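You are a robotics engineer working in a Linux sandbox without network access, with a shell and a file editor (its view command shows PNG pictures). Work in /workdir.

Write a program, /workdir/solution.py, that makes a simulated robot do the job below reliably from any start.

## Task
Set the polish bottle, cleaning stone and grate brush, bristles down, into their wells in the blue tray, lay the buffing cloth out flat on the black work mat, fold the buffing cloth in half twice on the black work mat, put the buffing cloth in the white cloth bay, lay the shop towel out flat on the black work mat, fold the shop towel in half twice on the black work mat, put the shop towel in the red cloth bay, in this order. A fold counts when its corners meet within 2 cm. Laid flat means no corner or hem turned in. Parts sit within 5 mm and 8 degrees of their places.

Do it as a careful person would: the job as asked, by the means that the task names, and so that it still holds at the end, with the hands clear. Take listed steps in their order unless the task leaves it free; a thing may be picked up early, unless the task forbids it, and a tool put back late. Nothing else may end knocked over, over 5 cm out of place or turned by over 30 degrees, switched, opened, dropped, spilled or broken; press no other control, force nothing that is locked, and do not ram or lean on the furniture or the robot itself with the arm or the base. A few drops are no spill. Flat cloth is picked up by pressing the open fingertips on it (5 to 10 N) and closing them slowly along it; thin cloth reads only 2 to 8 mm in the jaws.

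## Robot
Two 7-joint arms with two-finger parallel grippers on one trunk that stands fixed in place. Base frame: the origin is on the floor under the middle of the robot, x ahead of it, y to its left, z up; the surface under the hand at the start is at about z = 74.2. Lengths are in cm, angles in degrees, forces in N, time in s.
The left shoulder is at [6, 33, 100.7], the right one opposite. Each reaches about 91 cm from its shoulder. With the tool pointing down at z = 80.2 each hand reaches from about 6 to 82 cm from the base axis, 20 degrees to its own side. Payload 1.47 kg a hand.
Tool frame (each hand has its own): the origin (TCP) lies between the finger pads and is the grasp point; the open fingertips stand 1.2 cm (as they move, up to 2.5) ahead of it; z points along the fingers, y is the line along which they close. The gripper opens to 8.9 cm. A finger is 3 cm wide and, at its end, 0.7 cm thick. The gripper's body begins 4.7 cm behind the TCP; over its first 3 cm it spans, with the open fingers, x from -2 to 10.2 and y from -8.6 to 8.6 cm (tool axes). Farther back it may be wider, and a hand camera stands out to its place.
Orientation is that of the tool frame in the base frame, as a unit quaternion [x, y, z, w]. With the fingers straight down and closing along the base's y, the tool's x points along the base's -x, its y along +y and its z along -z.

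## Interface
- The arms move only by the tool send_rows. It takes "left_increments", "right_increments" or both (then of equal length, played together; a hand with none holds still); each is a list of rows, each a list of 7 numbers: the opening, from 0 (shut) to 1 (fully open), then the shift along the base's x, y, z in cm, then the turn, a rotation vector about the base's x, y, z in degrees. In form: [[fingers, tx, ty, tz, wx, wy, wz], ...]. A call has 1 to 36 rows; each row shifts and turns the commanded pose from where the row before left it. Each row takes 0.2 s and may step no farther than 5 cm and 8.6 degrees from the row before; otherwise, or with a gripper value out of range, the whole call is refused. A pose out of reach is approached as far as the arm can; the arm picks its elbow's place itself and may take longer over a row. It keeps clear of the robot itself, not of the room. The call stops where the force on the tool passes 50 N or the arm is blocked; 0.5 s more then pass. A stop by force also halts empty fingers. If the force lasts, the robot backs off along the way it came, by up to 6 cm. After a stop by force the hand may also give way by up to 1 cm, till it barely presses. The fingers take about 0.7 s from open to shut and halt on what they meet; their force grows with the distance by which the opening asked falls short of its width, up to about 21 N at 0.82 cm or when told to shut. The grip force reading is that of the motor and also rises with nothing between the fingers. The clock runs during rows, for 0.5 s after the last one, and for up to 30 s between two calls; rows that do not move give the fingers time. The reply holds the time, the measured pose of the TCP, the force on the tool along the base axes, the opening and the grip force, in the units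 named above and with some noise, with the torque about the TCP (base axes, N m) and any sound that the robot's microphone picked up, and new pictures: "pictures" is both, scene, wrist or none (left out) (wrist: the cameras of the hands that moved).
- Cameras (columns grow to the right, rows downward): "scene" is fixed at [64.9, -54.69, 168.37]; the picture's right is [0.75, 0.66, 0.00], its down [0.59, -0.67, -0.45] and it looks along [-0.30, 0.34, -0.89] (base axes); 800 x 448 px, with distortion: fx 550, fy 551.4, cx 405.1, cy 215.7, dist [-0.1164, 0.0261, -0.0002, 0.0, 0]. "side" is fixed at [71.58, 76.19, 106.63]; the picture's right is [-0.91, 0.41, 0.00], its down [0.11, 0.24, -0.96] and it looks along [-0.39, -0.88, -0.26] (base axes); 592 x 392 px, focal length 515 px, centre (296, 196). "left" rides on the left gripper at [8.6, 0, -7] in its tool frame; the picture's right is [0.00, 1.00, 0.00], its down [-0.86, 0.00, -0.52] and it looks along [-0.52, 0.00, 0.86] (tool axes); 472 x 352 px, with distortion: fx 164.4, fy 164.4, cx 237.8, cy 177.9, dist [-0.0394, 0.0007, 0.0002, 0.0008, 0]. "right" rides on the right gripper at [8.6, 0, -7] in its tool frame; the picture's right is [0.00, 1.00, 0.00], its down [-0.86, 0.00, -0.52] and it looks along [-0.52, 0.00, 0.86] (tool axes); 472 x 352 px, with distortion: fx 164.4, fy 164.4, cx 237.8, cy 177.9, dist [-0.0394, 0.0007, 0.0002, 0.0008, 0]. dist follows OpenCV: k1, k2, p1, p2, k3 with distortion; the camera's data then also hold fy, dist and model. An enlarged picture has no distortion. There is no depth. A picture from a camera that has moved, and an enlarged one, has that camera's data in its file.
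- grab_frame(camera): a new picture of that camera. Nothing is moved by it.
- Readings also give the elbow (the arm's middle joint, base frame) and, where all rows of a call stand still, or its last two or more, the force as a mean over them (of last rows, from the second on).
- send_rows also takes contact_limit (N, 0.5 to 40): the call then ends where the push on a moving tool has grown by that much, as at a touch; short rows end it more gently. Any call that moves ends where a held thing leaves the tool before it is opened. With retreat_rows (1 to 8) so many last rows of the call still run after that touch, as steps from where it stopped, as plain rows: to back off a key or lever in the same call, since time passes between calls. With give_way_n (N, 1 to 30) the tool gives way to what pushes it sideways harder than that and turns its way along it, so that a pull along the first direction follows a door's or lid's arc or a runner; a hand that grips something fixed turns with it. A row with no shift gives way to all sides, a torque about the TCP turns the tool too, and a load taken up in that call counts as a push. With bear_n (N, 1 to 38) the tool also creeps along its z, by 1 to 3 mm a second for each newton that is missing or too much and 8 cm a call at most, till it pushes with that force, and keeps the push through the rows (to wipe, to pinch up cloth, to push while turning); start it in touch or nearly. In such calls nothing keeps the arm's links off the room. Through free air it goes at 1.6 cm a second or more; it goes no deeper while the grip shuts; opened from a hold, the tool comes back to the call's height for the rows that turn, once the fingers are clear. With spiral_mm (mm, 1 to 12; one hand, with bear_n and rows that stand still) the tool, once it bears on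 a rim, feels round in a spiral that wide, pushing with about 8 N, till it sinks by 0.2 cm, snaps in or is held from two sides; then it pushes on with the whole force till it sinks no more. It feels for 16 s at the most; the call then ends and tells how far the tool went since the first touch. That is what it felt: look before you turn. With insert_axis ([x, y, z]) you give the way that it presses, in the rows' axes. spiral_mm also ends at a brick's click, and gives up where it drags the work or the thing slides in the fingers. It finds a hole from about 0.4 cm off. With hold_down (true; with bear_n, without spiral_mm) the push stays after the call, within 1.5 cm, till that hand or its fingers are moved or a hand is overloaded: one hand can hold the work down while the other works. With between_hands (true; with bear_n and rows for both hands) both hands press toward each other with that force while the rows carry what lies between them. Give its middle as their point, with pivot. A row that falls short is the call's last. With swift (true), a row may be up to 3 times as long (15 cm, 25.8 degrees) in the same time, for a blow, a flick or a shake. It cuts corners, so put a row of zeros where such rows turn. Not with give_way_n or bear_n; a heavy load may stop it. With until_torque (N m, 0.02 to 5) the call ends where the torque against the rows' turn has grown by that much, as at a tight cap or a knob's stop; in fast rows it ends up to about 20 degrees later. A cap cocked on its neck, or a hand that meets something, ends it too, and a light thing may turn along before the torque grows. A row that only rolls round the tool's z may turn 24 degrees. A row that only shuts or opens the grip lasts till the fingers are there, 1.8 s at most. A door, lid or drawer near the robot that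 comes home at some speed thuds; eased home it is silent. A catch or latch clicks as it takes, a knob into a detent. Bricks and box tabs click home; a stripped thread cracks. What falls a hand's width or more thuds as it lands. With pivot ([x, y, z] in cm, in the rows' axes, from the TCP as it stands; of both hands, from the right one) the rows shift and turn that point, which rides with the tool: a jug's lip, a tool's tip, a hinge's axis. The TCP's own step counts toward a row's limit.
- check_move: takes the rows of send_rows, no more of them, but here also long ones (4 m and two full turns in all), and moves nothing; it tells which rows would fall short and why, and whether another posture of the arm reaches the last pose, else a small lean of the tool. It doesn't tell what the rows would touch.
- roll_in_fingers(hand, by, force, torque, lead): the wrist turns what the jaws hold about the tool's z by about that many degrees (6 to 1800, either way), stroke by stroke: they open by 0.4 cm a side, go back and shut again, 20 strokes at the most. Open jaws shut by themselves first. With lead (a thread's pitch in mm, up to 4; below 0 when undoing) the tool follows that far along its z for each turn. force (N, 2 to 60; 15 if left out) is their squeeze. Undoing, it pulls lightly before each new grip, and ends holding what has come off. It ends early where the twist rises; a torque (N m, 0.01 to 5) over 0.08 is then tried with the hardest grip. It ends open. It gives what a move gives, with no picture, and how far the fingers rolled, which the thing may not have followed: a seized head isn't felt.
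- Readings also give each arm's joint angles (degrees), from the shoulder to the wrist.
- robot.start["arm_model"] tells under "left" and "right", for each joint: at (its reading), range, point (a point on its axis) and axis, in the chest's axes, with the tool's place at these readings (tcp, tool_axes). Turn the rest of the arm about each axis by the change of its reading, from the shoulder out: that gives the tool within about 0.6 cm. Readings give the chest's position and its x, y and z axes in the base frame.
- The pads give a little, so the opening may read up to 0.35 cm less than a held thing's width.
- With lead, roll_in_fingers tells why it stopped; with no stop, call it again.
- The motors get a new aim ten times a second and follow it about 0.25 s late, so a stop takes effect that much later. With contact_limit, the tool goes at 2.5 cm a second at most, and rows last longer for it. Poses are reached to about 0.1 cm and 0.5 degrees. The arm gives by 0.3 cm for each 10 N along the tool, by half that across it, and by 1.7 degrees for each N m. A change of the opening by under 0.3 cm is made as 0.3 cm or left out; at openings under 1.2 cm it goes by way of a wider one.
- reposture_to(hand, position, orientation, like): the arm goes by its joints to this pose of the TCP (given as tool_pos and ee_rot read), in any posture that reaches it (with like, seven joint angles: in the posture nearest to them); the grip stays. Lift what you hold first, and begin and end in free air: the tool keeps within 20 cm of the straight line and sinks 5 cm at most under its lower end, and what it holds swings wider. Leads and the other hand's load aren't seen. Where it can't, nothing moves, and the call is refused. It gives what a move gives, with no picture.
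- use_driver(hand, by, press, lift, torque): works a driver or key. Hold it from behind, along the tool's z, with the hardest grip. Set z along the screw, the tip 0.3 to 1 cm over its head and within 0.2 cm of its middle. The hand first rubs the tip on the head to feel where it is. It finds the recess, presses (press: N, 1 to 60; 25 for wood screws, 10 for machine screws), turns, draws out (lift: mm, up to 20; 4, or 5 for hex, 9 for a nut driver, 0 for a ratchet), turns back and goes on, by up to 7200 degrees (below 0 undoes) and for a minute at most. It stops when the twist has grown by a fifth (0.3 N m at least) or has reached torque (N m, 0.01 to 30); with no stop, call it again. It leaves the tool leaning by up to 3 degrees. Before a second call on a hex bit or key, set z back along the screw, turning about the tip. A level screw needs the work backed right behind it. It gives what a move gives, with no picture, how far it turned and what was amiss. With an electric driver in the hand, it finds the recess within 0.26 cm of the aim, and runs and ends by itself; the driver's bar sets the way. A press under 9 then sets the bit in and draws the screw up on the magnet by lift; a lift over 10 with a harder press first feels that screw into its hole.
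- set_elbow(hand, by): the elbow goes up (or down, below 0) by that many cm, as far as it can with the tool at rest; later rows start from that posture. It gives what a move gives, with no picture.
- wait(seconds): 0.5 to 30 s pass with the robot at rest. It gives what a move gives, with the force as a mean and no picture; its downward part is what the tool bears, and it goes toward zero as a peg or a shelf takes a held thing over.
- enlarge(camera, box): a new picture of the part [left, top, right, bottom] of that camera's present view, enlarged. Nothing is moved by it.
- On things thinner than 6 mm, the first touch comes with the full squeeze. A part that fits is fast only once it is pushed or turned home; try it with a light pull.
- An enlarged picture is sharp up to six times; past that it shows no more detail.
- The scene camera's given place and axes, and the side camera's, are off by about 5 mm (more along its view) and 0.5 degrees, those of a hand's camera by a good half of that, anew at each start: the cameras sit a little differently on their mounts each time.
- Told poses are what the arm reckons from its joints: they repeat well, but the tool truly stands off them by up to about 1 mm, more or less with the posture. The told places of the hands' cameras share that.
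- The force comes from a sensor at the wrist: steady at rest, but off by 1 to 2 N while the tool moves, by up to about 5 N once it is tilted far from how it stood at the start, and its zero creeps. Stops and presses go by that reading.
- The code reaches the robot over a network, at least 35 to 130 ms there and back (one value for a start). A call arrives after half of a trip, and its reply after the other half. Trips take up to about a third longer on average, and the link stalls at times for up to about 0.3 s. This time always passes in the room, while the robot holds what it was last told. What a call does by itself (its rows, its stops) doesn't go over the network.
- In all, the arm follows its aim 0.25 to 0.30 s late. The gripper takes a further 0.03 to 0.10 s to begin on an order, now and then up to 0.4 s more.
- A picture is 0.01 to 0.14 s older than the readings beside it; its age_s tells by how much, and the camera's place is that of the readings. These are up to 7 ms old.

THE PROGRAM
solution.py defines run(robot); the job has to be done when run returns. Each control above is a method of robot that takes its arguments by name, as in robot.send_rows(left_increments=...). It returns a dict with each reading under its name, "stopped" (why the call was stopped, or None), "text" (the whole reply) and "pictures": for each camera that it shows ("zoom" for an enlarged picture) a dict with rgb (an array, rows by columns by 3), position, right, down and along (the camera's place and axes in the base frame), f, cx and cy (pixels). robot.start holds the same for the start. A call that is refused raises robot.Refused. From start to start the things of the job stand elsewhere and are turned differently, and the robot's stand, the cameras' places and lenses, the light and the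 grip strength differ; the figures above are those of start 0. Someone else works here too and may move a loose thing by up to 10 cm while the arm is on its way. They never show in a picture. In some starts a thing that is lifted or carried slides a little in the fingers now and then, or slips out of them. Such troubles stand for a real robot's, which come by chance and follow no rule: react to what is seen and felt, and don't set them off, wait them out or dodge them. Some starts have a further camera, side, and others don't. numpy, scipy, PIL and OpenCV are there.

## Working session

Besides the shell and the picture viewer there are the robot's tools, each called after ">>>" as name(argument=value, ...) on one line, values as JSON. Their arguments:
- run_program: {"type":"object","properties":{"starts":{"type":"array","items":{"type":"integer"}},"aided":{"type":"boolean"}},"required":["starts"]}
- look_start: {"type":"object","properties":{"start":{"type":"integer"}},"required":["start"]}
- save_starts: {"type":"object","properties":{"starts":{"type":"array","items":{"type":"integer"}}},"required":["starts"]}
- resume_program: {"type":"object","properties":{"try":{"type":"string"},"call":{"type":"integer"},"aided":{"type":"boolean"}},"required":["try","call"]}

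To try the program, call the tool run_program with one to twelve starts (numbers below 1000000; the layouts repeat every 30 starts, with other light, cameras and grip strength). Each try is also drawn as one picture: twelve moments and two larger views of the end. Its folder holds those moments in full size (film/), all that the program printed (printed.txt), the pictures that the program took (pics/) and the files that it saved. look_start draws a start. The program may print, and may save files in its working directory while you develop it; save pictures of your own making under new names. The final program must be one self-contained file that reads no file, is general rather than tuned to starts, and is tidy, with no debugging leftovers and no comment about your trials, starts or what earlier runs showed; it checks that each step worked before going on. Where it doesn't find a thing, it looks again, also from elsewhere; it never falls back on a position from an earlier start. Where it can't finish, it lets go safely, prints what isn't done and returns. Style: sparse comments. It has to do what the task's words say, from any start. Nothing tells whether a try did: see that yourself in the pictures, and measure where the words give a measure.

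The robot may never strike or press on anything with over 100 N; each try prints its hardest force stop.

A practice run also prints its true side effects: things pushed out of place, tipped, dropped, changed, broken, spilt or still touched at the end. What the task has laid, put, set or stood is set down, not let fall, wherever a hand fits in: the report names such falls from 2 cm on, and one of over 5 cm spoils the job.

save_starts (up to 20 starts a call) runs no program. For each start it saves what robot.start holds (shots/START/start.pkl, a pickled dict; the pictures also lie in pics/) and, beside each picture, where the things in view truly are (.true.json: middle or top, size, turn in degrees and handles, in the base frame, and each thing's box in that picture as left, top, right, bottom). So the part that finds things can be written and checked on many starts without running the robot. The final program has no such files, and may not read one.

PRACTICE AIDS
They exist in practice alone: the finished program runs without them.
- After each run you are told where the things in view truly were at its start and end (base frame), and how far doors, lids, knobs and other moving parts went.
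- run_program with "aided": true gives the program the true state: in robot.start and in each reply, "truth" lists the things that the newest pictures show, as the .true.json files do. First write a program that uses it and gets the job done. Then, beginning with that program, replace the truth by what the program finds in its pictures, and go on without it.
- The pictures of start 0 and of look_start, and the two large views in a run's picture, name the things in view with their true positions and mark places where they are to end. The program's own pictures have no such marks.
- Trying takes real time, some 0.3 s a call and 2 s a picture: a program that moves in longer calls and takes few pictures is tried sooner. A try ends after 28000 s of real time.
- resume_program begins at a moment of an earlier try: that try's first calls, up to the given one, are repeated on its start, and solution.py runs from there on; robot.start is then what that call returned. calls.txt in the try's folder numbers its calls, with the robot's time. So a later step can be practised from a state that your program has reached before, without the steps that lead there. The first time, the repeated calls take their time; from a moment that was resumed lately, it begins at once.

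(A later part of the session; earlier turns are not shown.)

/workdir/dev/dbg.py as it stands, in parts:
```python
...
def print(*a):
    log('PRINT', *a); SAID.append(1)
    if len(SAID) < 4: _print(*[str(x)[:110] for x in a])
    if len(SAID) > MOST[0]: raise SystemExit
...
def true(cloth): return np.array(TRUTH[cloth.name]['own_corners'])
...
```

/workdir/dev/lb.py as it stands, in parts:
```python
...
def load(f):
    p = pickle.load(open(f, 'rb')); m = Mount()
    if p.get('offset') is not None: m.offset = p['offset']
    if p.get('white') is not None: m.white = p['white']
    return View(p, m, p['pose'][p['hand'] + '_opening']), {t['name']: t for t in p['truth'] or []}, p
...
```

```bash
cd /workdir; grep -n 'PRINT\|STOP\|stopped' runs/120_start20/log.txt | head -20 | cut -c1-200; n=$(grep -n 'PRINT shop' runs/120_start20/log.txt | head -1 | cut -d: -f1); sed -n "$((n-32)),$((n+30))p" runs/120_start20/log.txt | cut -c1-260
```

```text
478:PRINT shop towel: stopped in row 3 (left hand): the force on the tool passed its limit at 50 N (the readings are from after the stop); the commanded pose is now the measured one
1003:PRINT shop towel: the cloth is not where it was
1018:PRINT shop towel: the cloth is not where it was
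1033:PRINT shop towel: the cloth is not where it was
1048:PRINT shop towel: the cloth is not where it was
1063:PRINT shop towel: the cloth is not where it was
1068:PRINT {cloth.name} is not folded in its bay')
   #202 t347.2 send  r [ 26.85 -42.51  79.9 ] F[-0.6, -0.5, -0.4] op 0.0 gf 22.6 ey -31 j7 74 J[-26, -17, 6, 164, -5] 
   #203 t348.4 send  r [ 31.98 -42.4   89.97] F[-0.3, 0.0, -0.8] op 0.0 gf 22.9 ey -28 j7 68 J[-22, -35, 2, 159, 2] 
   #204 t349.7 send  r [ 32.05 -30.63  91.98] F[-0.5, -0.2, -0.8] op 0.0 gf 23.0 ey -28 j7 85 J[-12, -42, 16, 159, 12] 
   #205 look right
      true [[24.5,-38.6,74.5],[23.4,-40.0,75.9],[24.8,-37.9,75.5],[25.0,-38.9,74.6]] d [2.3 2.6 1.4 0.6 1.3 2.3] open 0.27 top 77.3
   #206 zoom right
CLOSE2 yellow bay right 206 [24.85, -37.25] [[-1.0, 0.001], [0.001, 1.0]]
inspect ()
   #207 t350.8 send  r [ 33.96 -39.2   93.96] F[-0.3, 0.5, -0.8] op 0.0 gf 22.6 ey -28 j7 74 J[-20, -36, 6, 153, 4] 
   #208 look right
 -> inspect [area 203 corners [[22.6, -52.7], [37.8, -52.2], [38.2, -38.1], [23.1, -37.2]] sides [15.19 14.14 15.13 15.55] gaps [1.07 1.41 1.34 1.3 ]]
RESULT yellow square #208 c0 [24.5,-38.6,74.5] rel [[-1.1,-1.4,1.4],[0.3,0.7,1.0],[0.5,-0.3,0.1]] max 2.6 xy 2.5
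RESULT   seen area 203 sides [15.2 14.1 15.1 15.6] gaps [1.1 1.4 1.3 1.3] corners [[22.6,-52.7],[37.8,-52.2],[38.2,-38.1],[23.1,-37.2]]
STATE 208 {'tray': ([40.57800980283024, -42.087176666953624, 76.34999971729741], -0.033075053272528486), 'mat': ([40.52648317155536, -11.175529431773004, 74.19999260983452], -0.15577556098607914), 'mounts': {'left': ([0.019807011435250984, -0.08452070131865673
 -> pack True
RESULT packed True
pack (shop towel)
inspect ()
calibrate_left ()
   #209 t354.4 send  l [ 55.95  24.85 101.88] F[-0.1, 0.1, 0.3] op 1.41 gf 0.1 ey 32 j7 100 J[3, 5, 7, 102, -1] 
   #210 look left
      true [[52.4,39.4,74.1],[40.7,15.9,74.2],[62.0,9.8,74.1],[69.9,34.3,74.1]] d [26.3 22.2 25.7 18.2 31.1 34.5] open 0.61 top 76.9
 -> inspect [area 436 corners [[40.8, 15.5], [61.2, 9.0], [69.8, 34.3], [52.5, 39.7]] sides [21.42 26.72 18.08 26.81] gaps [0.6  0.5  0.19 0.18]]
spread ([area 436 corners [[40.8, 15.5], [61.2, 9.0], [69.8, 34.3], [52.5, 39.7]] sides [21.42 26.72 18.08 26.81] gaps [0.6  0.5  0.19 0.18]] 0)
aim ([area 436 corners [[40.8, 15.5], [61.2, 9.0], [69.8, 34.3], [52.5, 39.7]] sides [21.42 26.72 18.08 26.81] gaps [0.6  0.5  0.19 0.18]] )
   #211 t359.4 send  l [67.98 33.12 86.14] F[-0.1, 0.1, 0.3] op 1.41 gf 0.1 ey 34 j7 72 J[-4, 35, 4, 86, -3] r [60.61 11.1  86.08] F[-0.3, 0.1, -0.2] op 0.0 gf 22.5 ey -18 j7 -24 J[28, 61, 27, 45, -24] 
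   #212 t360.7 repo {'hand': 'right', 'position': [60.61, 11.1, 86.08], 'orientation': [0.815, 0.579, -0.004, -0.002], 'like': [38.92241472714003, 54.03591723989538, 0.0, 45.2, 0.0, 78.5, -23.8]} r [60.64 11.1  86.12] F[-0.4, -0.1, -0.8] op 0.0 gf 23.0 ey -16 
   #213 look right
   #214 look left
 -> aim {right:[[61.94 10.68] yaw -108] left:[[69.32 33.12] yaw 252]}
pinch ({right:[[61.94 10.68] yaw -108] left:[[69.32 33.12] yaw 252]})
   #215 t362.2 send  l [69.65 33.35 81.25] F[-6.6, 1.5, -0.6] op 4.48 gf 0.0 ey 34 j7 72 J[-4, 38, 4, 91, -2] r [60.96 10.83 77.67] F[-0.8, -0.2, -1.9] op 4.6 gf 0.0 ey -16 j7 -33 J[37, 64, 3, 49, -2] 3 (left hand): the force on the tool passed its limit at 50
PRINT shop towel: stopped in row 3 (left hand): the force on the tool passed its limit at 50 N (the readings are from after the stop); the commanded pose is now the measured one
withdraw ()
   #216 t364.3 send  l [69.82 33.26 84.72] F[0.0, 0.3, 0.6] op 4.6 gf 0.0 ey 34 j7 72 J[-3, 36, 4, 89, -2] 
   #217 t367.3 send  l [41.99 38.03 98.07] F[-0.1, 0.0, 0.3] op 4.6 gf 0.0 ey 32 j7 -9 J[-10, -21, 2, 136, 1] 
   #218 t369.6 send  r [59.42  9.63 83.88] F[-0.2, 0.1, -0.9] op 4.6 gf 0.0 ey -17 j7 -32 J[36, 53, 4, 59, -2] 
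inspect ()
   #219 t373.6 send  r [ 57.97 -39.15  94.06] F[-0.6, -0.2, -0.5] op 4.6 gf 0.1 ey -33 j7 -10 J[9, 12, -17, 107, 4] 
calibrate_left ()
   #220 t376.3 send  l [ 54.99  24.01 102.09] F[0.0, 0.0, 0.6] op 4.6 gf 0.0 ey 32 j7 101 J[-9, 4, 20, 103, -1] 
   #221 look left
      true [[52.4,39.4,74.1],[40.7,15.9,74.2],[62.0,9.8,74.1],[69.9,34.3,74.1]] d [26.3 22.2 25.7 18.2 31.1 34.5] open 0.61 top 76.7
 -> inspect [area 437 corners [[40.7, 15.5], [61.1, 9.0], [69.8, 34.1], [52.6, 39.7]] sides [21.32 26.6  18.08 26.94] gaps [0.63 0.34 0.23 0.19]]
spread ([area 437 corners [[40.7, 15.5], [61.1, 9.0], [69.8, 34.1], [52.6, 39.7]] sides [21.32 26.6  18.08 26.94] gaps [0.63 0.34 0.23 0.19]] 0)
aim ([area 437 corners [[40.7, 15.5], [61.1, 9.0], [69.8, 34.1], [52.6, 39.7]] sides [21.32 26.6  18.08 26.94] gaps [0.63 0.34 0.23 0.19]] )
   #222 t379.4 send  l [68.11 32.95 85.99] F[0.1, -0.1, 0.9] op 4.6 gf 0.1 ey 36 j7 78 J[-13, 36, 18, 86, -12] r [60.61 10.96 86.11] F[-0.5, -0.3, -0.1] op 4.6 gf 0.1 ey -16 j7 -30 J[37, 57, 4, 48, -4] 
   #223 look right
   #224 look left
 -> aim {right:[[62.02 10.79] yaw -108] left:[[69.25 33.19] yaw 252]}
pinch ({right:[[62.02 10.79] yaw -108] left:[[69.25 33.19] yaw 252]})
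   #225 t381.5 send  l [68.3  33.49 77.25] F[-0.1, 0.1, 0.3] op 4.6 gf 0.1 ey 36 j7 80 J[-11, 45, 14, 86, -14] r [60.99 11.17 77.37] F[-0.2, -0.1, -0.9] op 4.6 gf 0.0 ey -16 j7 -32 J[36, 64, 5, 49, -4] 
   #226 t383.5 send  l [68.33 33.46 76.8 ] F[0.0, 0.2, 0.2] op 4.6 gf 0.1 ey 37 j7 80 J[-12, 45, 14, 86, -13] r [61.07 11.07 76.64] F[-0.5, -0.1, -0.3] op 4.6 gf 0.1 ey -16 j7 -32 J[36, 65, 5, 49, -4] 
   #227 t386.4 send {'bear_n': 6} l [66.74 34.02 76.6 ] F[0.8, -0.2, 4.5] op 0.57 gf 3.4 ey 37 j7 80 J[-12, 43, 14, 90, -14] r [59.51 11.65 76.62] F[0.9, 0.0, 5.6] op 0.61 gf 0.2 ey -16 j7 -31 J[36, 63, 6, 54, -3] 
   #228 t387.4 send  l [66.63 34.03 76.6 ] F[0.3, 0.0, 2.6] op 0.57 gf 2.2 ey 37 j7 80 J[-12, 43, 14, 90, -14] r [59.42 11.67 76.62] F[0.5, 0.4, 3.6] op 0.57 gf 0.4 ey -16 j7 -31 J[36, 63, 6, 54, -3] 
   #229 t388.4 send  l [66.61 33.99 76.58] F[0.1, -0.2, 3.0] op 0.23 gf 27.8 ey 37 j7 80 J[-12, 43, 14, 90, -14] r [59.46 11.68 76.6 ] F[0.0, -0.2, 3.2] op 0.23 gf 28.0 ey -16 j7 -31 J[36, 62, 6, 54, -3] 
   #230 t389.5 send  l [65.63 34.42 79.38] F[0.0, -0.3, 0.1] op 0.23 gf 27.8 ey 37 j7 79 J[-13, 38, 14, 93, -12] r [58.39 12.01 79.24] F[-0.9, -0.3, -0.6] op 0.23 gf 27.7 ey -16 j7 -30 J[37, 59, 6, 56, -3] 
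tighten (3)
   #231 t391.2 send {'contact_limit': 2} l [65.75 34.71 79.37] F[-0.3, -0.9, 0.2] op 0.23 gf 28.1 ey 37 j7 79 J[-13, 39, 14, 93, -12] r [58.16 11.56 79.19] F[-0.2, 0.1, -0.6] op 0.23 gf 27.9 ey -16 j7 -31 J[36, 57, 6, 59, -3] 6 (right hand): the force on the t
   #232 t392.2 send  l [65.75 34.69 79.38] F[-0.3, -0.5, 0.2] op 0.23 gf 27.5 ey 37 j7 79 J[-13, 39, 14, 93, -12] r [58.17 11.58 79.22] F[-0.3, 0.0, -0.8] op 0.23 gf 28.0 ey -16 j7 -31 J[36, 57, 6, 59, -3] 
 -> tighten 12.16
   #233 t397.4 send  l [ 27.45   4.18 104.07] F[0.1, -0.7, 0.3] op 0.23 gf 27.2 ey 29 j7 122 J[-1, -34, 42, 127, 22] r [ 27.46 -20.29 103.88] F[-0.2, 1.1, -1.4] op 0.23 gf 28.9 ey -43 j7 -58 J[34, -46, -2, 143, -1] 
   #234 t402.5 send  l [52.28  4.09 77.09] F[-1.1, 0.8, 1.0] op 0.23 gf 27.7 ey 14 j7 174 J[80, 36, -49, 131, -40] r [ 52.31 -20.18  77.19] F[-0.4, 0.2, -0.2] op 0.23 gf 27.9 ey -12 j7 -8 J[77, 45, -69, 145, -50] 
```

View /workdir/runs/120_start20/film.png

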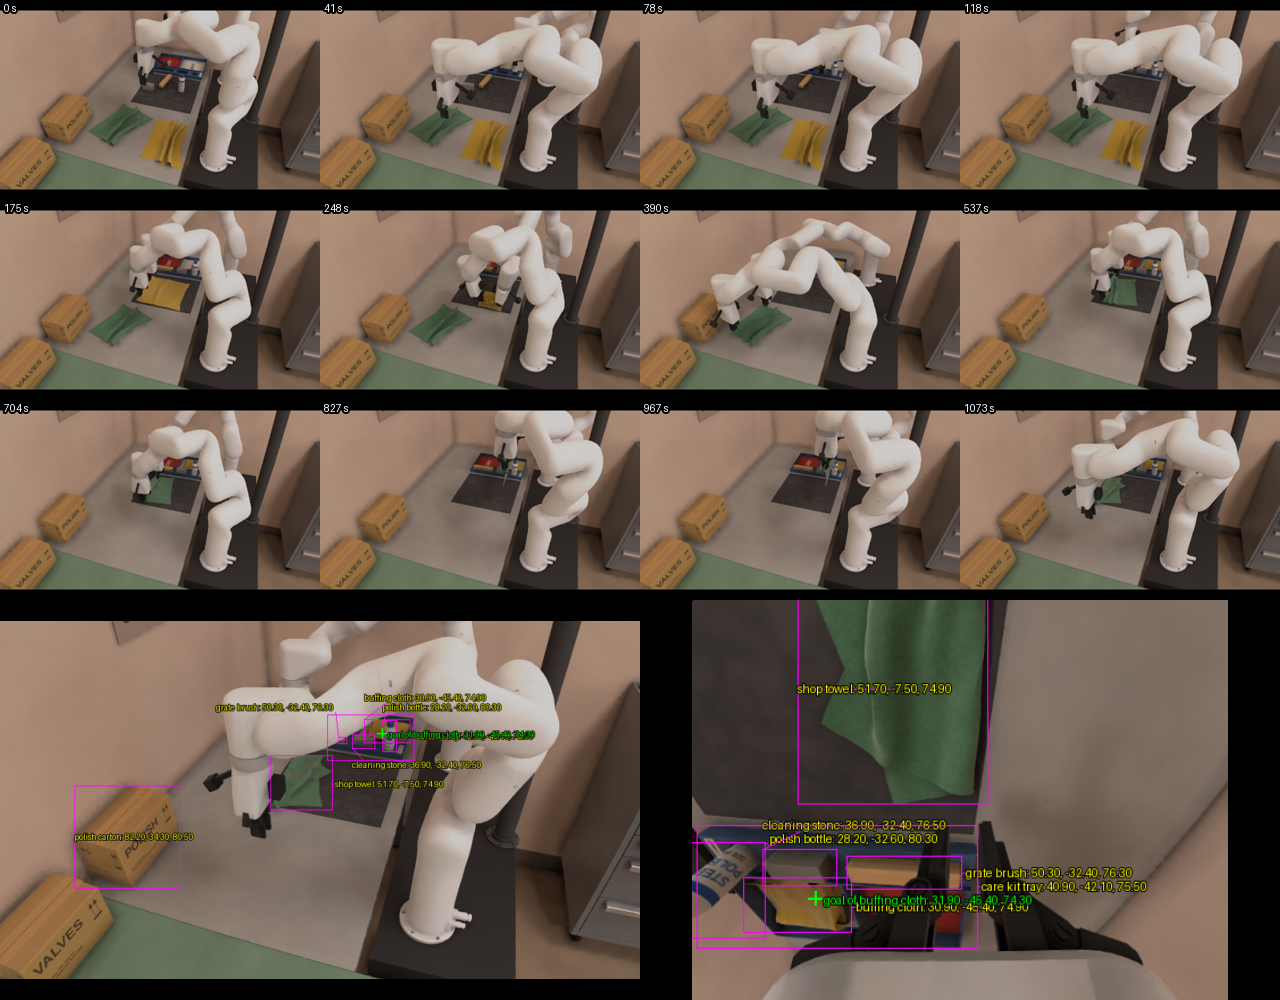

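```bash
cd /workdir; grep -n ' -> inspect\|      true\|^spread\|-> tighten\|-> aim' runs/120_start20/log.txt | awk -F: '$1>500' | cut -c1-200 | head -70; python3 - <<'E'
import json,glob
for f in sorted(glob.glob('/workdir/shots/20/pics/*scene*.true.json')):
    for t in json.load(open(f)) if isinstance(json.load(open(f)),list) else json.load(open(f)).get('things',[]):
        if 'carton' in t['name'] or 'crate' in t['name']: print(t)
E
```

```text
506: -> tighten 12.16
513:      true [[28.6,3.8,74.3],[34.0,-21.9,74.3],[55.5,-21.4,74.3],[55.1,5.5,74.3]] d [26.3 21.5 26.9 26.6 36.9 34.6] open 0.92 top 76.6
515: -> inspect [area 693 corners [[31.1, -23.8], [55.5, -22.5], [55.5, 5.3], [28.5, 4.0]] sides [24.46 27.86 27.1  27.86] gaps [1.58 0.14 0.57 0.31]]
516:spread ([area 693 corners [[31.1, -23.8], [55.5, -22.5], [55.5, 5.3], [28.5, 4.0]] sides [24.46 27.86 27.1  27.86] gaps [1.58 0.14 0.57 0.31]] 0.62)
521: -> aim {right:[[ 55.33 -21.31] yaw -89] left:[[55.03  3.61] yaw 271]}
534: -> tighten 12.85
541:      true [[28.9,3.0,74.3],[35.7,-22.9,74.3],[55.2,-21.0,74.3],[55.3,6.0,74.4]] d [26.8 19.6 27.  26.6 35.6 34.9] open 0.88 top 76.9
543: -> inspect [area 668 corners [[33.6, -24.1], [56.9, -22.3], [55.3, 5.8], [28.8, 3.3]] sides [23.36 28.11 26.66 27.8 ] gaps [0.88 0.14 0.37 0.36]]
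544:spread ([area 668 corners [[33.6, -24.1], [56.9, -22.3], [55.3, 5.8], [28.8, 3.3]] sides [23.36 28.11 26.66 27.8 ] gaps [0.88 0.14 0.37 0.36]] 1.59)
549: -> aim {right:[[ 55.61 -20.82] yaw -88] left:[[55.06  3.83] yaw 272]}
564: -> tighten 12.63
571:      true [[29.4,3.5,74.3],[36.3,-22.7,74.3],[54.9,-20.2,74.3],[55.5,7.3,74.3]] d [27.1 18.8 27.5 26.4 34.8 35.6] open 0.85 top 76.9
573: -> inspect [area 646 corners [[35.0, -23.6], [55.1, -20.9], [56.2, 7.0], [29.2, 3.7]] sides [20.31 27.92 27.21 27.91] gaps [0.88 0.51 0.89 0.44]]
574:spread ([area 646 corners [[35.0, -23.6], [55.1, -20.9], [56.2, 7.0], [29.2, 3.7]] sides [20.31 27.92 27.21 27.91] gaps [0.88 0.51 0.89 0.44]] 0.98)
579: -> aim {right:[[ 54.85 -19.27] yaw -91] left:[[55.62  3.81] yaw 269]}
590: -> tighten 11.71
597:      true [[31.2,1.2,74.3],[38.9,-25.1,74.3],[55.0,-21.4,75.1],[55.3,6.1,74.3]] d [27.4 16.5 27.5 24.6 32.8 35.2] open 0.75 top 77.4
599: -> inspect [area 565 corners [[38.9, -25.2], [55.2, -22.5], [56.0, 5.7], [31.0, 1.3]] sides [16.56 28.16 25.33 27.69] gaps [0.19 0.17 0.79 0.36]]
600:spread ([area 565 corners [[38.9, -25.2], [55.2, -22.5], [56.0, 5.7], [31.0, 1.3]] sides [16.56 28.16 25.33 27.69] gaps [0.19 0.17 0.79 0.36]] 2.00)
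605: -> aim {right:[[ 55.16 -20.95] yaw -90] left:[[55.16  3.97] yaw 270]}
616: -> tighten 13.26
623:      true [[30.5,2.2,74.3],[38.9,-24.0,74.3],[53.5,-20.3,76.3],[50.6,7.1,75.0]] d [27.5 15.2 27.6 20.7 32.2 33.2] open 0.7 top 76.8
625: -> inspect [area 530 corners [[39.0, -24.2], [55.6, -21.2], [54.0, 7.0], [30.2, 2.4]] sides [16.95 28.22 24.31 27.96] gaps [0.24 0.67 1.56 0.44]]
626:spread ([area 530 corners [[39.0, -24.2], [55.6, -21.2], [54.0, 7.0], [30.2, 2.4]] sides [16.95 28.22 24.31 27.96] gaps [0.24 0.67 1.56 0.44]] 2.00)
631: -> aim {right:[[ 54.86 -19.48] yaw -87] left:[[53.85  3.63] yaw 273]}
642: -> tighten 11.94
649:      true [[34.7,2.3,74.3],[42.4,-23.9,74.3],[51.1,-20.1,74.5],[52.7,7.0,74.7]] d [27.3  9.5 27.1 18.6 27.8 32.6] open 0.68 top 77.1
651: -> inspect [area 514 corners [[42.3, -24.1], [59.2, -21.4], [56.7, 7.1], [34.4, 2.5]] sides [17.12 28.64 22.73 27.78] gaps [0.29 0.71 1.63 0.46]]
652:spread ([area 514 corners [[42.3, -24.1], [59.2, -21.4], [56.7, 7.1], [34.4, 2.5]] sides [17.12 28.64 22.73 27.78] gaps [0.29 0.71 1.63 0.46]] 1.96)
657: -> aim {right:[[ 58.19 -19.82] yaw -84] left:[[55.84  3.58] yaw 276]}
668: -> tighten 12.42
675:      true [[34.7,4.0,74.3],[40.4,-22.9,74.3],[50.9,-19.1,74.4],[54.7,7.7,74.5]] d [27.5 11.2 27.1 20.3 28.2 33.8] open 0.72 top 76.8
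677: -> inspect [area 553 corners [[40.3, -23.0], [58.3, -21.1], [58.5, 7.6], [34.5, 4.1]] sides [18.17 28.68 24.24 27.75] gaps [0.24 0.19 1.34 0.34]]
678:spread ([area 553 corners [[40.3, -23.0], [58.3, -21.1], [58.5, 7.6], [34.5, 4.1]] sides [18.17 28.68 24.24 27.75] gaps [0.24 0.19 1.34 0.34]] 0.36)
683: -> aim {right:[[ 57.5  -19.93] yaw -92] left:[[57.37  3.71] yaw 268]}
698: -> tighten 12.02
705:      true [[34.8,1.4,74.3],[40.3,-25.4,74.3],[49.9,-21.1,74.4],[55.0,5.4,74.5]] d [27.4 10.5 27.  20.6 27.1 34.1] open 0.71 top 76.9
707: -> inspect [area 545 corners [[40.3, -25.6], [57.7, -23.4], [58.6, 5.4], [34.7, 1.6]] sides [17.55 28.86 24.22 27.69] gaps [0.26 0.28 1.29 0.35]]
715:      true [[32.8,1.8,74.3],[38.0,-25.6,74.3],[48.5,-20.8,74.4],[53.2,5.8,74.5]] d [27.9 11.5 27.  20.8 27.5 34.9] open 0.75 top 76.9
717: -> inspect [area 566 corners [[37.9, -25.8], [56.0, -23.1], [56.8, 5.8], [32.7, 1.9]] sides [18.35 28.85 24.45 28.26] gaps [0.31 0.78 1.25 0.36]]
718:spread ([area 566 corners [[37.9, -25.8], [56.0, -23.1], [56.8, 5.8], [32.7, 1.9]] sides [18.35 28.85 24.45 28.26] gaps [0.31 0.78 1.25 0.36]] 0.36)
723: -> aim {right:[[ 55.18 -21.72] yaw -93] left:[[56.33  3.63] yaw 267]}
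736: -> tighten 12.95
743:      true [[34.8,1.2,74.3],[40.5,-26.2,74.3],[50.7,-21.3,74.4],[53.2,4.8,74.3]] d [28.  11.3 26.2 18.7 27.6 33.5] open 0.62 top 76.8
745: -> inspect [area 474 corners [[40.5, -26.5], [55.3, -24.2], [54.8, 4.8], [34.6, 1.2]] sides [15.03 29.05 20.48 28.31] gaps [0.36 0.78 1.47 0.32]]
746:spread ([area 474 corners [[40.5, -26.5], [55.3, -24.2], [54.8, 4.8], [34.6, 1.2]] sides [15.03 29.05 20.48 28.31] gaps [0.36 0.78 1.47 0.32]] 0.36)
751: -> aim {right:[[ 54.49 -22.44] yaw -87] left:[[54.42  3.18] yaw 273]}
762: -> tighten 13.91
769:      true [[37.5,1.9,74.3],[42.9,-25.2,74.3],[52.5,-20.3,74.5],[51.8,5.5,74.3]] d [27.6 10.8 25.8 14.7 26.8 32. ] open 0.56 top 77.3
771: -> inspect [area 417 corners [[42.8, -25.5], [56.3, -24.3], [54.9, 5.4], [37.4, 2.0]] sides [13.52 29.67 17.86 28.  ] gaps [0.29 0.84 2.06 0.36]]
772:spread ([area 417 corners [[42.8, -25.5], [56.3, -24.3], [54.9, 5.4], [37.4, 2.0]] sides [13.52 29.67 17.86 28.  ] gaps [0.29 0.84 2.06 0.36]] 2.00)
777: -> aim {right:[[ 55.21 -22.49] yaw -88] left:[[54.42  3.62] yaw 272]}
790: -> tighten 13.70
797:      true [[40.6,3.8,74.3],[46.0,-22.5,74.3],[53.6,-17.9,74.4],[54.6,8.2,74.8]] d [26.8  8.9 26.1 14.7 25.3 31.9] open 0.44 top 77.6
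799: -> inspect [area 327 corners [[46.0, -22.8], [56.2, -22.4], [55.2, 8.2], [40.5, 3.8]] sides [10.19 30.66 15.36 27.19] gaps [0.29 0.3  0.82 0.18]]
800:spread ([area 327 corners [[46.0, -22.8], [56.2, -22.4], [55.2, 8.2], [40.5, 3.8]] sides [10.19 30.66 15.36 27.19] gaps [0.29 0.3  0.82 0.18]] -0.10)
805: -> aim {right:[[ 55.68 -20.7 ] yaw -88] left:[[55.02  3.67] yaw 272]}
816: -> tighten 12.84
823:      true [[40.9,2.1,74.3],[45.3,-25.0,74.3],[52.9,-19.6,74.4],[53.6,6.5,75.7]] d [27.5  9.3 26.1 13.5 24.8 32.6] open 0.5 top 76.9
825: -> inspect [area 383 corners [[45.3, -25.2], [57.8, -23.9], [57.5, 6.4], [40.7, 2.2]] sides [12.5  30.33 17.32 27.74] gaps [0.27 0.37 2.45 0.31]]
833:      true [[38.7,2.4,74.3],[43.1,-25.3,74.3],[50.7,-19.6,74.4],[53.1,6.8,75.6]] d [28.   9.5 26.5 15.1 25.1 33.6] open 0.52 top 76.8
835: -> inspect [area 385 corners [[43.0, -25.5], [54.7, -24.1], [56.1, 6.7], [38.7, 2.5]] sides [11.8  30.83 17.89 28.29] gaps [0.27 0.44 2.63 0.22]]
836:spread ([area 385 corners [[43.0, -25.5], [54.7, -24.1], [56.1, 6.7], [38.7, 2.5]] sides [11.8  30.83 17.89 28.29] gaps [0.27 0.44 2.63 0.22]] 1.49)
841: -> aim {right:[[ 54.45 -22.73] yaw -93] left:[[55.45  3.66] yaw 267]}
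852: -> tighten 13.67
859:      true [[41.3,2.7,74.3],[46.8,-24.8,74.3],[50.6,-18.0,74.4],[54.7,7.4,75.3]] d [28.   7.8 25.7 14.2 22.7 33.2] open 0.48 top 76.8
861: -> inspect [area 370 corners [[46.6, -25.0], [57.8, -23.1], [57.6, 7.5], [41.2, 2.7]] sides [11.36 30.55 17.13 28.28] gaps [0.29 0.25 2.51 0.22]]
862:spread ([area 370 corners [[46.6, -25.0], [57.8, -23.1], [57.6, 7.5], [41.2, 2.7]] sides [11.36 30.55 17.13 28.28] gaps [0.29 0.25 2.51 0.22]] 2.00)
867: -> aim {right:[[ 57.07 -21.65] yaw -89] left:[[56.5  3.9] yaw 271]}
878: -> tighten 13.09
```

```bash
cd /workdir; n=$(grep -n 'PRINT shop' runs/120_start19/log.txt | head -1 | cut -d: -f1); sed -n "$((n-34)),$((n+8))p" runs/120_start19/log.txt | cut -c1-240; cat src/p3_body.py
```

```text
aim ([area 186 corners [[27.0, -4.4], [42.1, -2.9], [39.7, 9.7], [26.1, 10.3]] sides [15.19 12.91 13.57 14.8 ] gaps [0.81 1.09 0.46 0.53]] )
   #334 t584.5 send  r [38.88  6.58 86.04] F[0.1, -1.2, -0.2] op 0.0 gf 20.8 ey -25 j7 -35 J[29, 17, 23, 116, -8] 
   #335 look right
 -> aim {right:[[40.27  6.57] yaw -89]}
   #336 t586.8 send  r [40.15  6.51 77.82] F[0.3, -1.2, -1.1] op 4.52 gf 0.2 ey -21 j7 -50 J[24, 44, 22, 89, 5] 
   #337 t589.6 send  l [25.52  3.88 86.02] F[0.0, -0.1, -0.3] op 2.44 gf 0.1 ey 32 j7 58 J[27, -15, 30, 150, 11] 
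   #338 t591.4 send  l [30.01  4.64 77.75] F[-0.1, 0.8, 2.3] op 0.0 gf 21.6 ey 28 j7 93 J[15, 3, 36, 152, -34] 
   #339 t592.4 send {'bear_n': 3, 'hold_down': True} l [30.02  4.65 77.72] F[-0.4, 1.2, 3.1] op 0.0 gf 21.5 ey 28 j7 94 J[15, 4, 36, 152, -35] 
   #340 t593.5 send {'bear_n': 12, 'hold_down': True} l [30.14  4.61 77.49] F[-1.7, 1.2, 6.9] op 0.0 gf 21.6 ey 28 j7 97 J[15, 4, 35, 152, -39] 
scoop ([[40.27  6.57] yaw -89])
   #341 t597.7 send  r [39.07  6.59 77.31] F[-0.5, -0.8, 0.0] op 1.2 gf 2.2 ey -21 j7 -50 J[25, 43, 22, 92, 5] 
   #342 t599.1 send  r [39.48  6.56 77.02] F[-3.5, -2.4, 4.1] op 0.8 gf 22.0 ey -21 j7 -51 J[24, 44, 22, 91, 5] 
   #343 t599.9 send  r [39.48  6.56 77.02] F[-3.6, -2.5, 4.0] op 0.8 gf 21.4 ey -21 j7 -51 J[24, 44, 22, 91, 5] 
   #344 t601.8 send  r [39.38  6.56 77.16] F[0.3, -1.2, -0.5] op 1.2 gf 0.9 ey -21 j7 -51 J[24, 44, 22, 91, 5] 
   #345 t602.8 send  r [39.36  6.57 77.12] F[-0.7, -1.4, 0.8] op 0.84 gf 19.9 ey -21 j7 -51 J[24, 44, 22, 91, 5] 
   #346 t603.6 send  r [39.44  6.59 77.15] F[-0.3, -1.0, -0.6] op 1.25 gf 0.4 ey -21 j7 -51 J[24, 44, 22, 91, 5] 
   #347 t604.6 send  r [39.39  6.59 77.19] F[-1.5, -1.2, -0.1] op 0.84 gf 17.2 ey -21 j7 -51 J[24, 44, 22, 91, 5] 
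   #348 t606.0 send  r [39.41  6.59 77.15] F[0.0, -1.1, -0.9] op 1.27 gf 0.8 ey -21 j7 -51 J[24, 44, 22, 91, 5] 
   #349 t607.0 send  r [39.4   6.58 77.19] F[-0.5, -1.1, 0.1] op 0.84 gf 18.1 ey -21 j7 -51 J[24, 44, 22, 91, 5] 
RESULT   hook closed op 0.84 0.0 gf 18.1
   #350 t611.2 send  r [39.61  6.52 76.89] F[-3.6, -2.0, 3.4] op 1.2 gf 3.2 ey -21 j7 -50 J[25, 44, 22, 91, 5] 
   #351 t612.5 send  r [39.72  6.56 76.85] F[-5.8, -3.4, 5.7] op 0.76 gf 16.1 ey -21 j7 -50 J[24, 45, 22, 90, 5] 
   #352 t613.3 send  r [39.72  6.56 76.85] F[-5.6, -3.5, 5.6] op 0.76 gf 16.1 ey -21 j7 -50 J[24, 45, 22, 90, 5] 
   #353 t614.5 send  r [39.8   6.63 76.97] F[-0.6, -0.9, 1.9] op 1.2 gf 0.2 ey -21 j7 -51 J[24, 45, 22, 90, 5] 
   #354 t615.5 send  r [39.67  6.57 76.89] F[-0.6, -1.4, 0.0] op 0.76 gf 17.7 ey -21 j7 -51 J[24, 45, 22, 90, 5] 
   #355 t616.9 send  r [39.71  6.61 76.9 ] F[-1.6, -1.5, 1.9] op 1.2 gf 0.8 ey -21 j7 -51 J[24, 45, 22, 90, 5] 
   #356 t617.8 send  r [39.71  6.54 76.87] F[-1.9, -1.1, 0.6] op 0.71 gf 20.1 ey -21 j7 -51 J[24, 45, 22, 90, 5] 
   #357 t618.6 send  r [39.76  6.56 76.93] F[-1.9, -1.6, 2.1] op 1.16 gf 1.2 ey -21 j7 -51 J[24, 45, 22, 90, 5] 
   #358 t619.6 send  r [39.74  6.53 76.87] F[-1.0, -1.5, 0.9] op 0.76 gf 17.2 ey -21 j7 -51 J[24, 45, 22, 90, 5] 
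RESULT   hook closed op 0.76 0.0 gf 17.2
   #359 t623.9 send  r [39.96  6.53 76.92] F[-4.0, -2.0, 2.3] op 1.04 gf 2.4 ey -21 j7 -50 J[24, 44, 22, 90, 5] 
   #360 t625.2 send  r [39.9   6.74 77.04] F[-6.7, -1.9, 5.6] op 0.36 gf 27.6 ey -21 j7 -51 J[24, 45, 22, 90, 5] 
RESULT   hook closed op 0.36 0.0 gf 27.6
   #361 t627.5 send  l [28.26  4.95 80.92] F[-0.2, -0.1, -0.6] op 1.36 gf 0.0 ey 30 j7 81 J[18, -8, 38, 156, -16] 9 (left hand): the force on the tool passed its limit at 50 
PRINT shop towel: stopped in row 9 (left hand): the force on the tool passed its limit at 50 N (the readings are from after the stop); the commanded pose is now the measured one
withdraw ()
   #362 t628.3 send  r [38.86  7.1  76.88] F[1.3, -0.7, 0.8] op 0.32 gf 27.9 ey -21 j7 -50 J[25, 45, 22, 90, 5] 
   #363 t629.9 send  l [27.85  4.92 83.97] F[0.1, -0.1, -0.7] op 1.64 gf 0.1 ey 32 j7 74 J[23, -15, 35, 155, -6] 
   #364 t632.8 send  l [42.04 38.08 98.14] F[0.0, 0.0, -0.3] op 1.64 gf 0.2 ey 35 j7 -2 J[10, -22, -16, 135, -6] 
   #365 t635.0 send  r [39.75  7.12 83.96] F[0.4, -1.1, -1.2] op 1.83 gf 0.1 ey -22 j7 -48 J[24, 40, 24, 86, 6] 
inspect ()
   #366 t638.7 send  l [40.04 15.31 93.9 ] F[0.4, -0.3, -0.3] op 1.64 gf 0.1 ey 32 j7 112 J[7, -16, 19, 137, 6] r [40.02 -8.59 93.98] F[-0.3, -0.9, -0.3] op 1.83 gf 0.1 ey -31 j7 -57 J[19, -8, 16, 130, 3] 
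   #367 look left
# ---------------------------------------------------------------- the arms

SHOULDER = {'left': vec(6, 33), 'right': vec(6, -33)}
SIDE = {'left': 1, 'right': -1}
FULL_WIDTH, WRIST = 8.9, 26.7
FINGERS_DOWN = np.diag([-1., 1., -1.])


def tool_axes(yaw, lean=(0, 0)):
    """Yaw 0 has the camera toward the robot; lean is the level vector, in degrees, along which the fingers point."""
    return turn(lean[1], -lean[0], 0) @ turn(0, 0, yaw) @ FINGERS_DOWN


def finger_reach(width):
    """How far the fingertips stand ahead of the TCP."""
    return np.sqrt(5.4 ** 2 - (max(width - 1.9, 0) / 2) ** 2) - 2.88


def spare_reach(hand, place):
    """How much farther the upright tool could go from its shoulder."""
    return np.sqrt(72.3 ** 2 - max(place[2] - 77, 0) ** 2) - norm(place[:2] - SHOULDER[hand])


def reaching_lean(hand, place):
    return unit(place[:2] - SHOULDER[hand]) * np.clip((1 - spare_reach(hand, place)) / .38, 0, 35)


def wrist_yaw(hand, place, yaw, period=360, near=None):
    """The yaw, among those that differ by the period, that the wrist reaches best."""
    middle = bearing(place[:2] - SHOULDER[hand]) + SIDE[hand] * 172
    options = [yaw + k * period for k in range(-12, 13)]
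    allowed = [a for a in options if abs(a - middle) < 168] or [min(options, key=lambda a: abs(a - middle))]
    return min(allowed, key=lambda a: abs(a - (middle if near is None else near)))


class Body:
    def __init__(self, robot):
        self.robot, self.now = robot, robot.start
        self.width = {h: self.opening(h) if self.opening(h) > 5 else 0 for h in HANDS}
        self.mounts = {h: Mount() for h in HANDS}

    def place(self, hand):
        return vec(self.now[hand + '_tool_pos'])

    def axes(self, hand):
        return Rotation.from_quat(self.now[hand + '_ee_rot']).as_matrix()

    def opening(self, hand):
        return self.now[hand + '_opening']

    def force(self, hand):
        return vec(self.now[hand + '_ft_force'])

    def lean(self, hand):
        z = self.axes(hand)[:, 2]
        return unit(z[:2]) * np.degrees(np.arctan2(norm(z[:2]), -z[2]))

    def yaw(self, hand):
        lean = self.lean(hand)
        yaw = bearing(-turn(-lean[1], lean[0], 0) @ self.axes(hand)[:, 0])
        wound = bearing(self.place(hand)[:2] - SHOULDER[hand]) + SIDE[hand] * (171 + self.now[hand + '_joint angles'][6])
        return wound + wrap(yaw - wound)

    def call(self, control, **arguments):
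        try:
            self.now = getattr(self.robot, control)(**arguments)
        except self.robot.Refused as refusal:
            raise Trouble(f'{control} was refused: {refusal}')
        return self.now

    def call_camera(self, control, hand, **arguments):
        return next(iter(getattr(self.robot, control)(camera=hand, **arguments)['pictures'].values()))

    def look(self, hand):
        return View(self.call_camera('grab_frame', hand), self.mounts[hand], self.opening(hand))

    def plan(self, paths, step, spin):
        """Rows for each hand's stations, which may give: to, by, z, yaw, lean, width and the least number of rows."""
        at = {h: dict(to=self.place(h), yaw=self.yaw(h), lean=self.lean(h), width=self.width[h]) for h in paths}
        rows = {h: [] for h in paths}
        for index in range(max(map(len, paths.values()))):
            goal, count = {}, 1
            for h, path in paths.items():
                station = path[index] if index < len(path) else {}
                g = goal[h] = {key: station.get(key, value) for key, value in at[h].items()}
                g['to'], g['lean'] = vec(g['to']) + station.get('by', 0), vec(g['lean'])
                g['to'][2] = station.get('z', g['to'][2])
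                swing = abs(g['yaw'] - at[h]['yaw']) + norm(g['lean'] - at[h]['lean'])
                count = max(count, station.get('rows', 1), int(np.ceil(max(norm(g['to'] - at[h]['to']) / step, swing / spin) - .02)))
            for h, g in goal.items():
                poses = [{key: value + (g[key] - value) * k / count for key, value in at[h].items()} for k in range(count + 1)]
                for a, b in zip(poses, poses[1:]):
                    twist = Rotation.from_matrix(tool_axes(b['yaw'], b['lean']) @ tool_axes(a['yaw'], a['lean']).T)
                    rows[h].append(vec(np.clip(b['width'] / FULL_WIDTH, 0, 1), b['to'] - a['to'], twist.as_rotvec(degrees=True)).tolist())
            at = goal
        return rows, at

    def move(self, paths, step=4.5, spin=8.2, may_empty=False, **options):
        """Moves the hands together; tells whether a touch ended it, and raises Trouble for any other early end."""
        rows, goal = self.plan(paths, step, spin)
        for first in range(0, max(map(len, rows.values())), 36):
            self.call('send_rows', **{h + '_increments': r[first:first + 36] for h, r in rows.items()}, **options)
            self.width.update({h: r[first:first + 36][-1][0] * FULL_WIDTH for h, r in rows.items()})
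            stop = self.now['stopped']
            if stop and 'as much as was asked' in stop:
                return True
            if stop and may_empty and 'left the tool' in stop:
                return False
            if stop:
                raise Trouble(stop)
        free = slice(2) if 'bear_n' in options else slice(3)
        if any(norm((self.place(h) - g['to'])[free]) > 1.2 for h, g in goal.items()):
            raise Trouble('a hand fell short of its place')
        return False

    def go(self, hand, *stations, **options):
        return self.move({hand: stations}, **options)

    def raise_elbow(self, hand, play=35):
        """Brings the arm back into the upright plane through its hand: clear of the walls and of its joints' ends."""
        share = 1
        for _ in range(6):
            joints = vec(self.now[hand + '_joint angles'])
            if abs(joints[2]) < play and abs(joints[4]) < min(play, 15):
                return
            upright = vec(bearing(self.place(hand)[:2] - SHOULDER[hand]), joints[1] * np.cos(np.radians(joints[2])), 0, joints[3], 0, joints[5:])
            try:
                self.call('reposture_to', hand=hand, position=self.place(hand).tolist(), orientation=self.now[hand + '_ee_rot'],
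                          like=(joints + share * (upright - joints)).tolist())
                if share == 1:
                    return
                share = 1
            except Trouble:
                share /= 2

    def fly(self, goals, height=92):
        """Takes empty hands, over everything on the table, to their goals: a place and a yaw each."""
        paths = {}
        for h, (place, yaw) in goals.items():
            here, there = self.place(h), vec(place[:2], max(place[2], height))
            rise = vec(here[:2], max(here[2], height))
            paths[h] = [dict(to=rise, lean=reaching_lean(h, rise)), dict(to=there, yaw=yaw, lean=reaching_lean(h, there))]
            if place[2] < height:
                paths[h].append(dict(to=place, lean=reaching_lean(h, place)))
        if all(self.place(h)[2] > height - .5 for h in goals):
            paths = {h: path[1:] for h, path in paths.items()}
        self.move(paths)
        for h in goals:
            self.raise_elbow(h)
```

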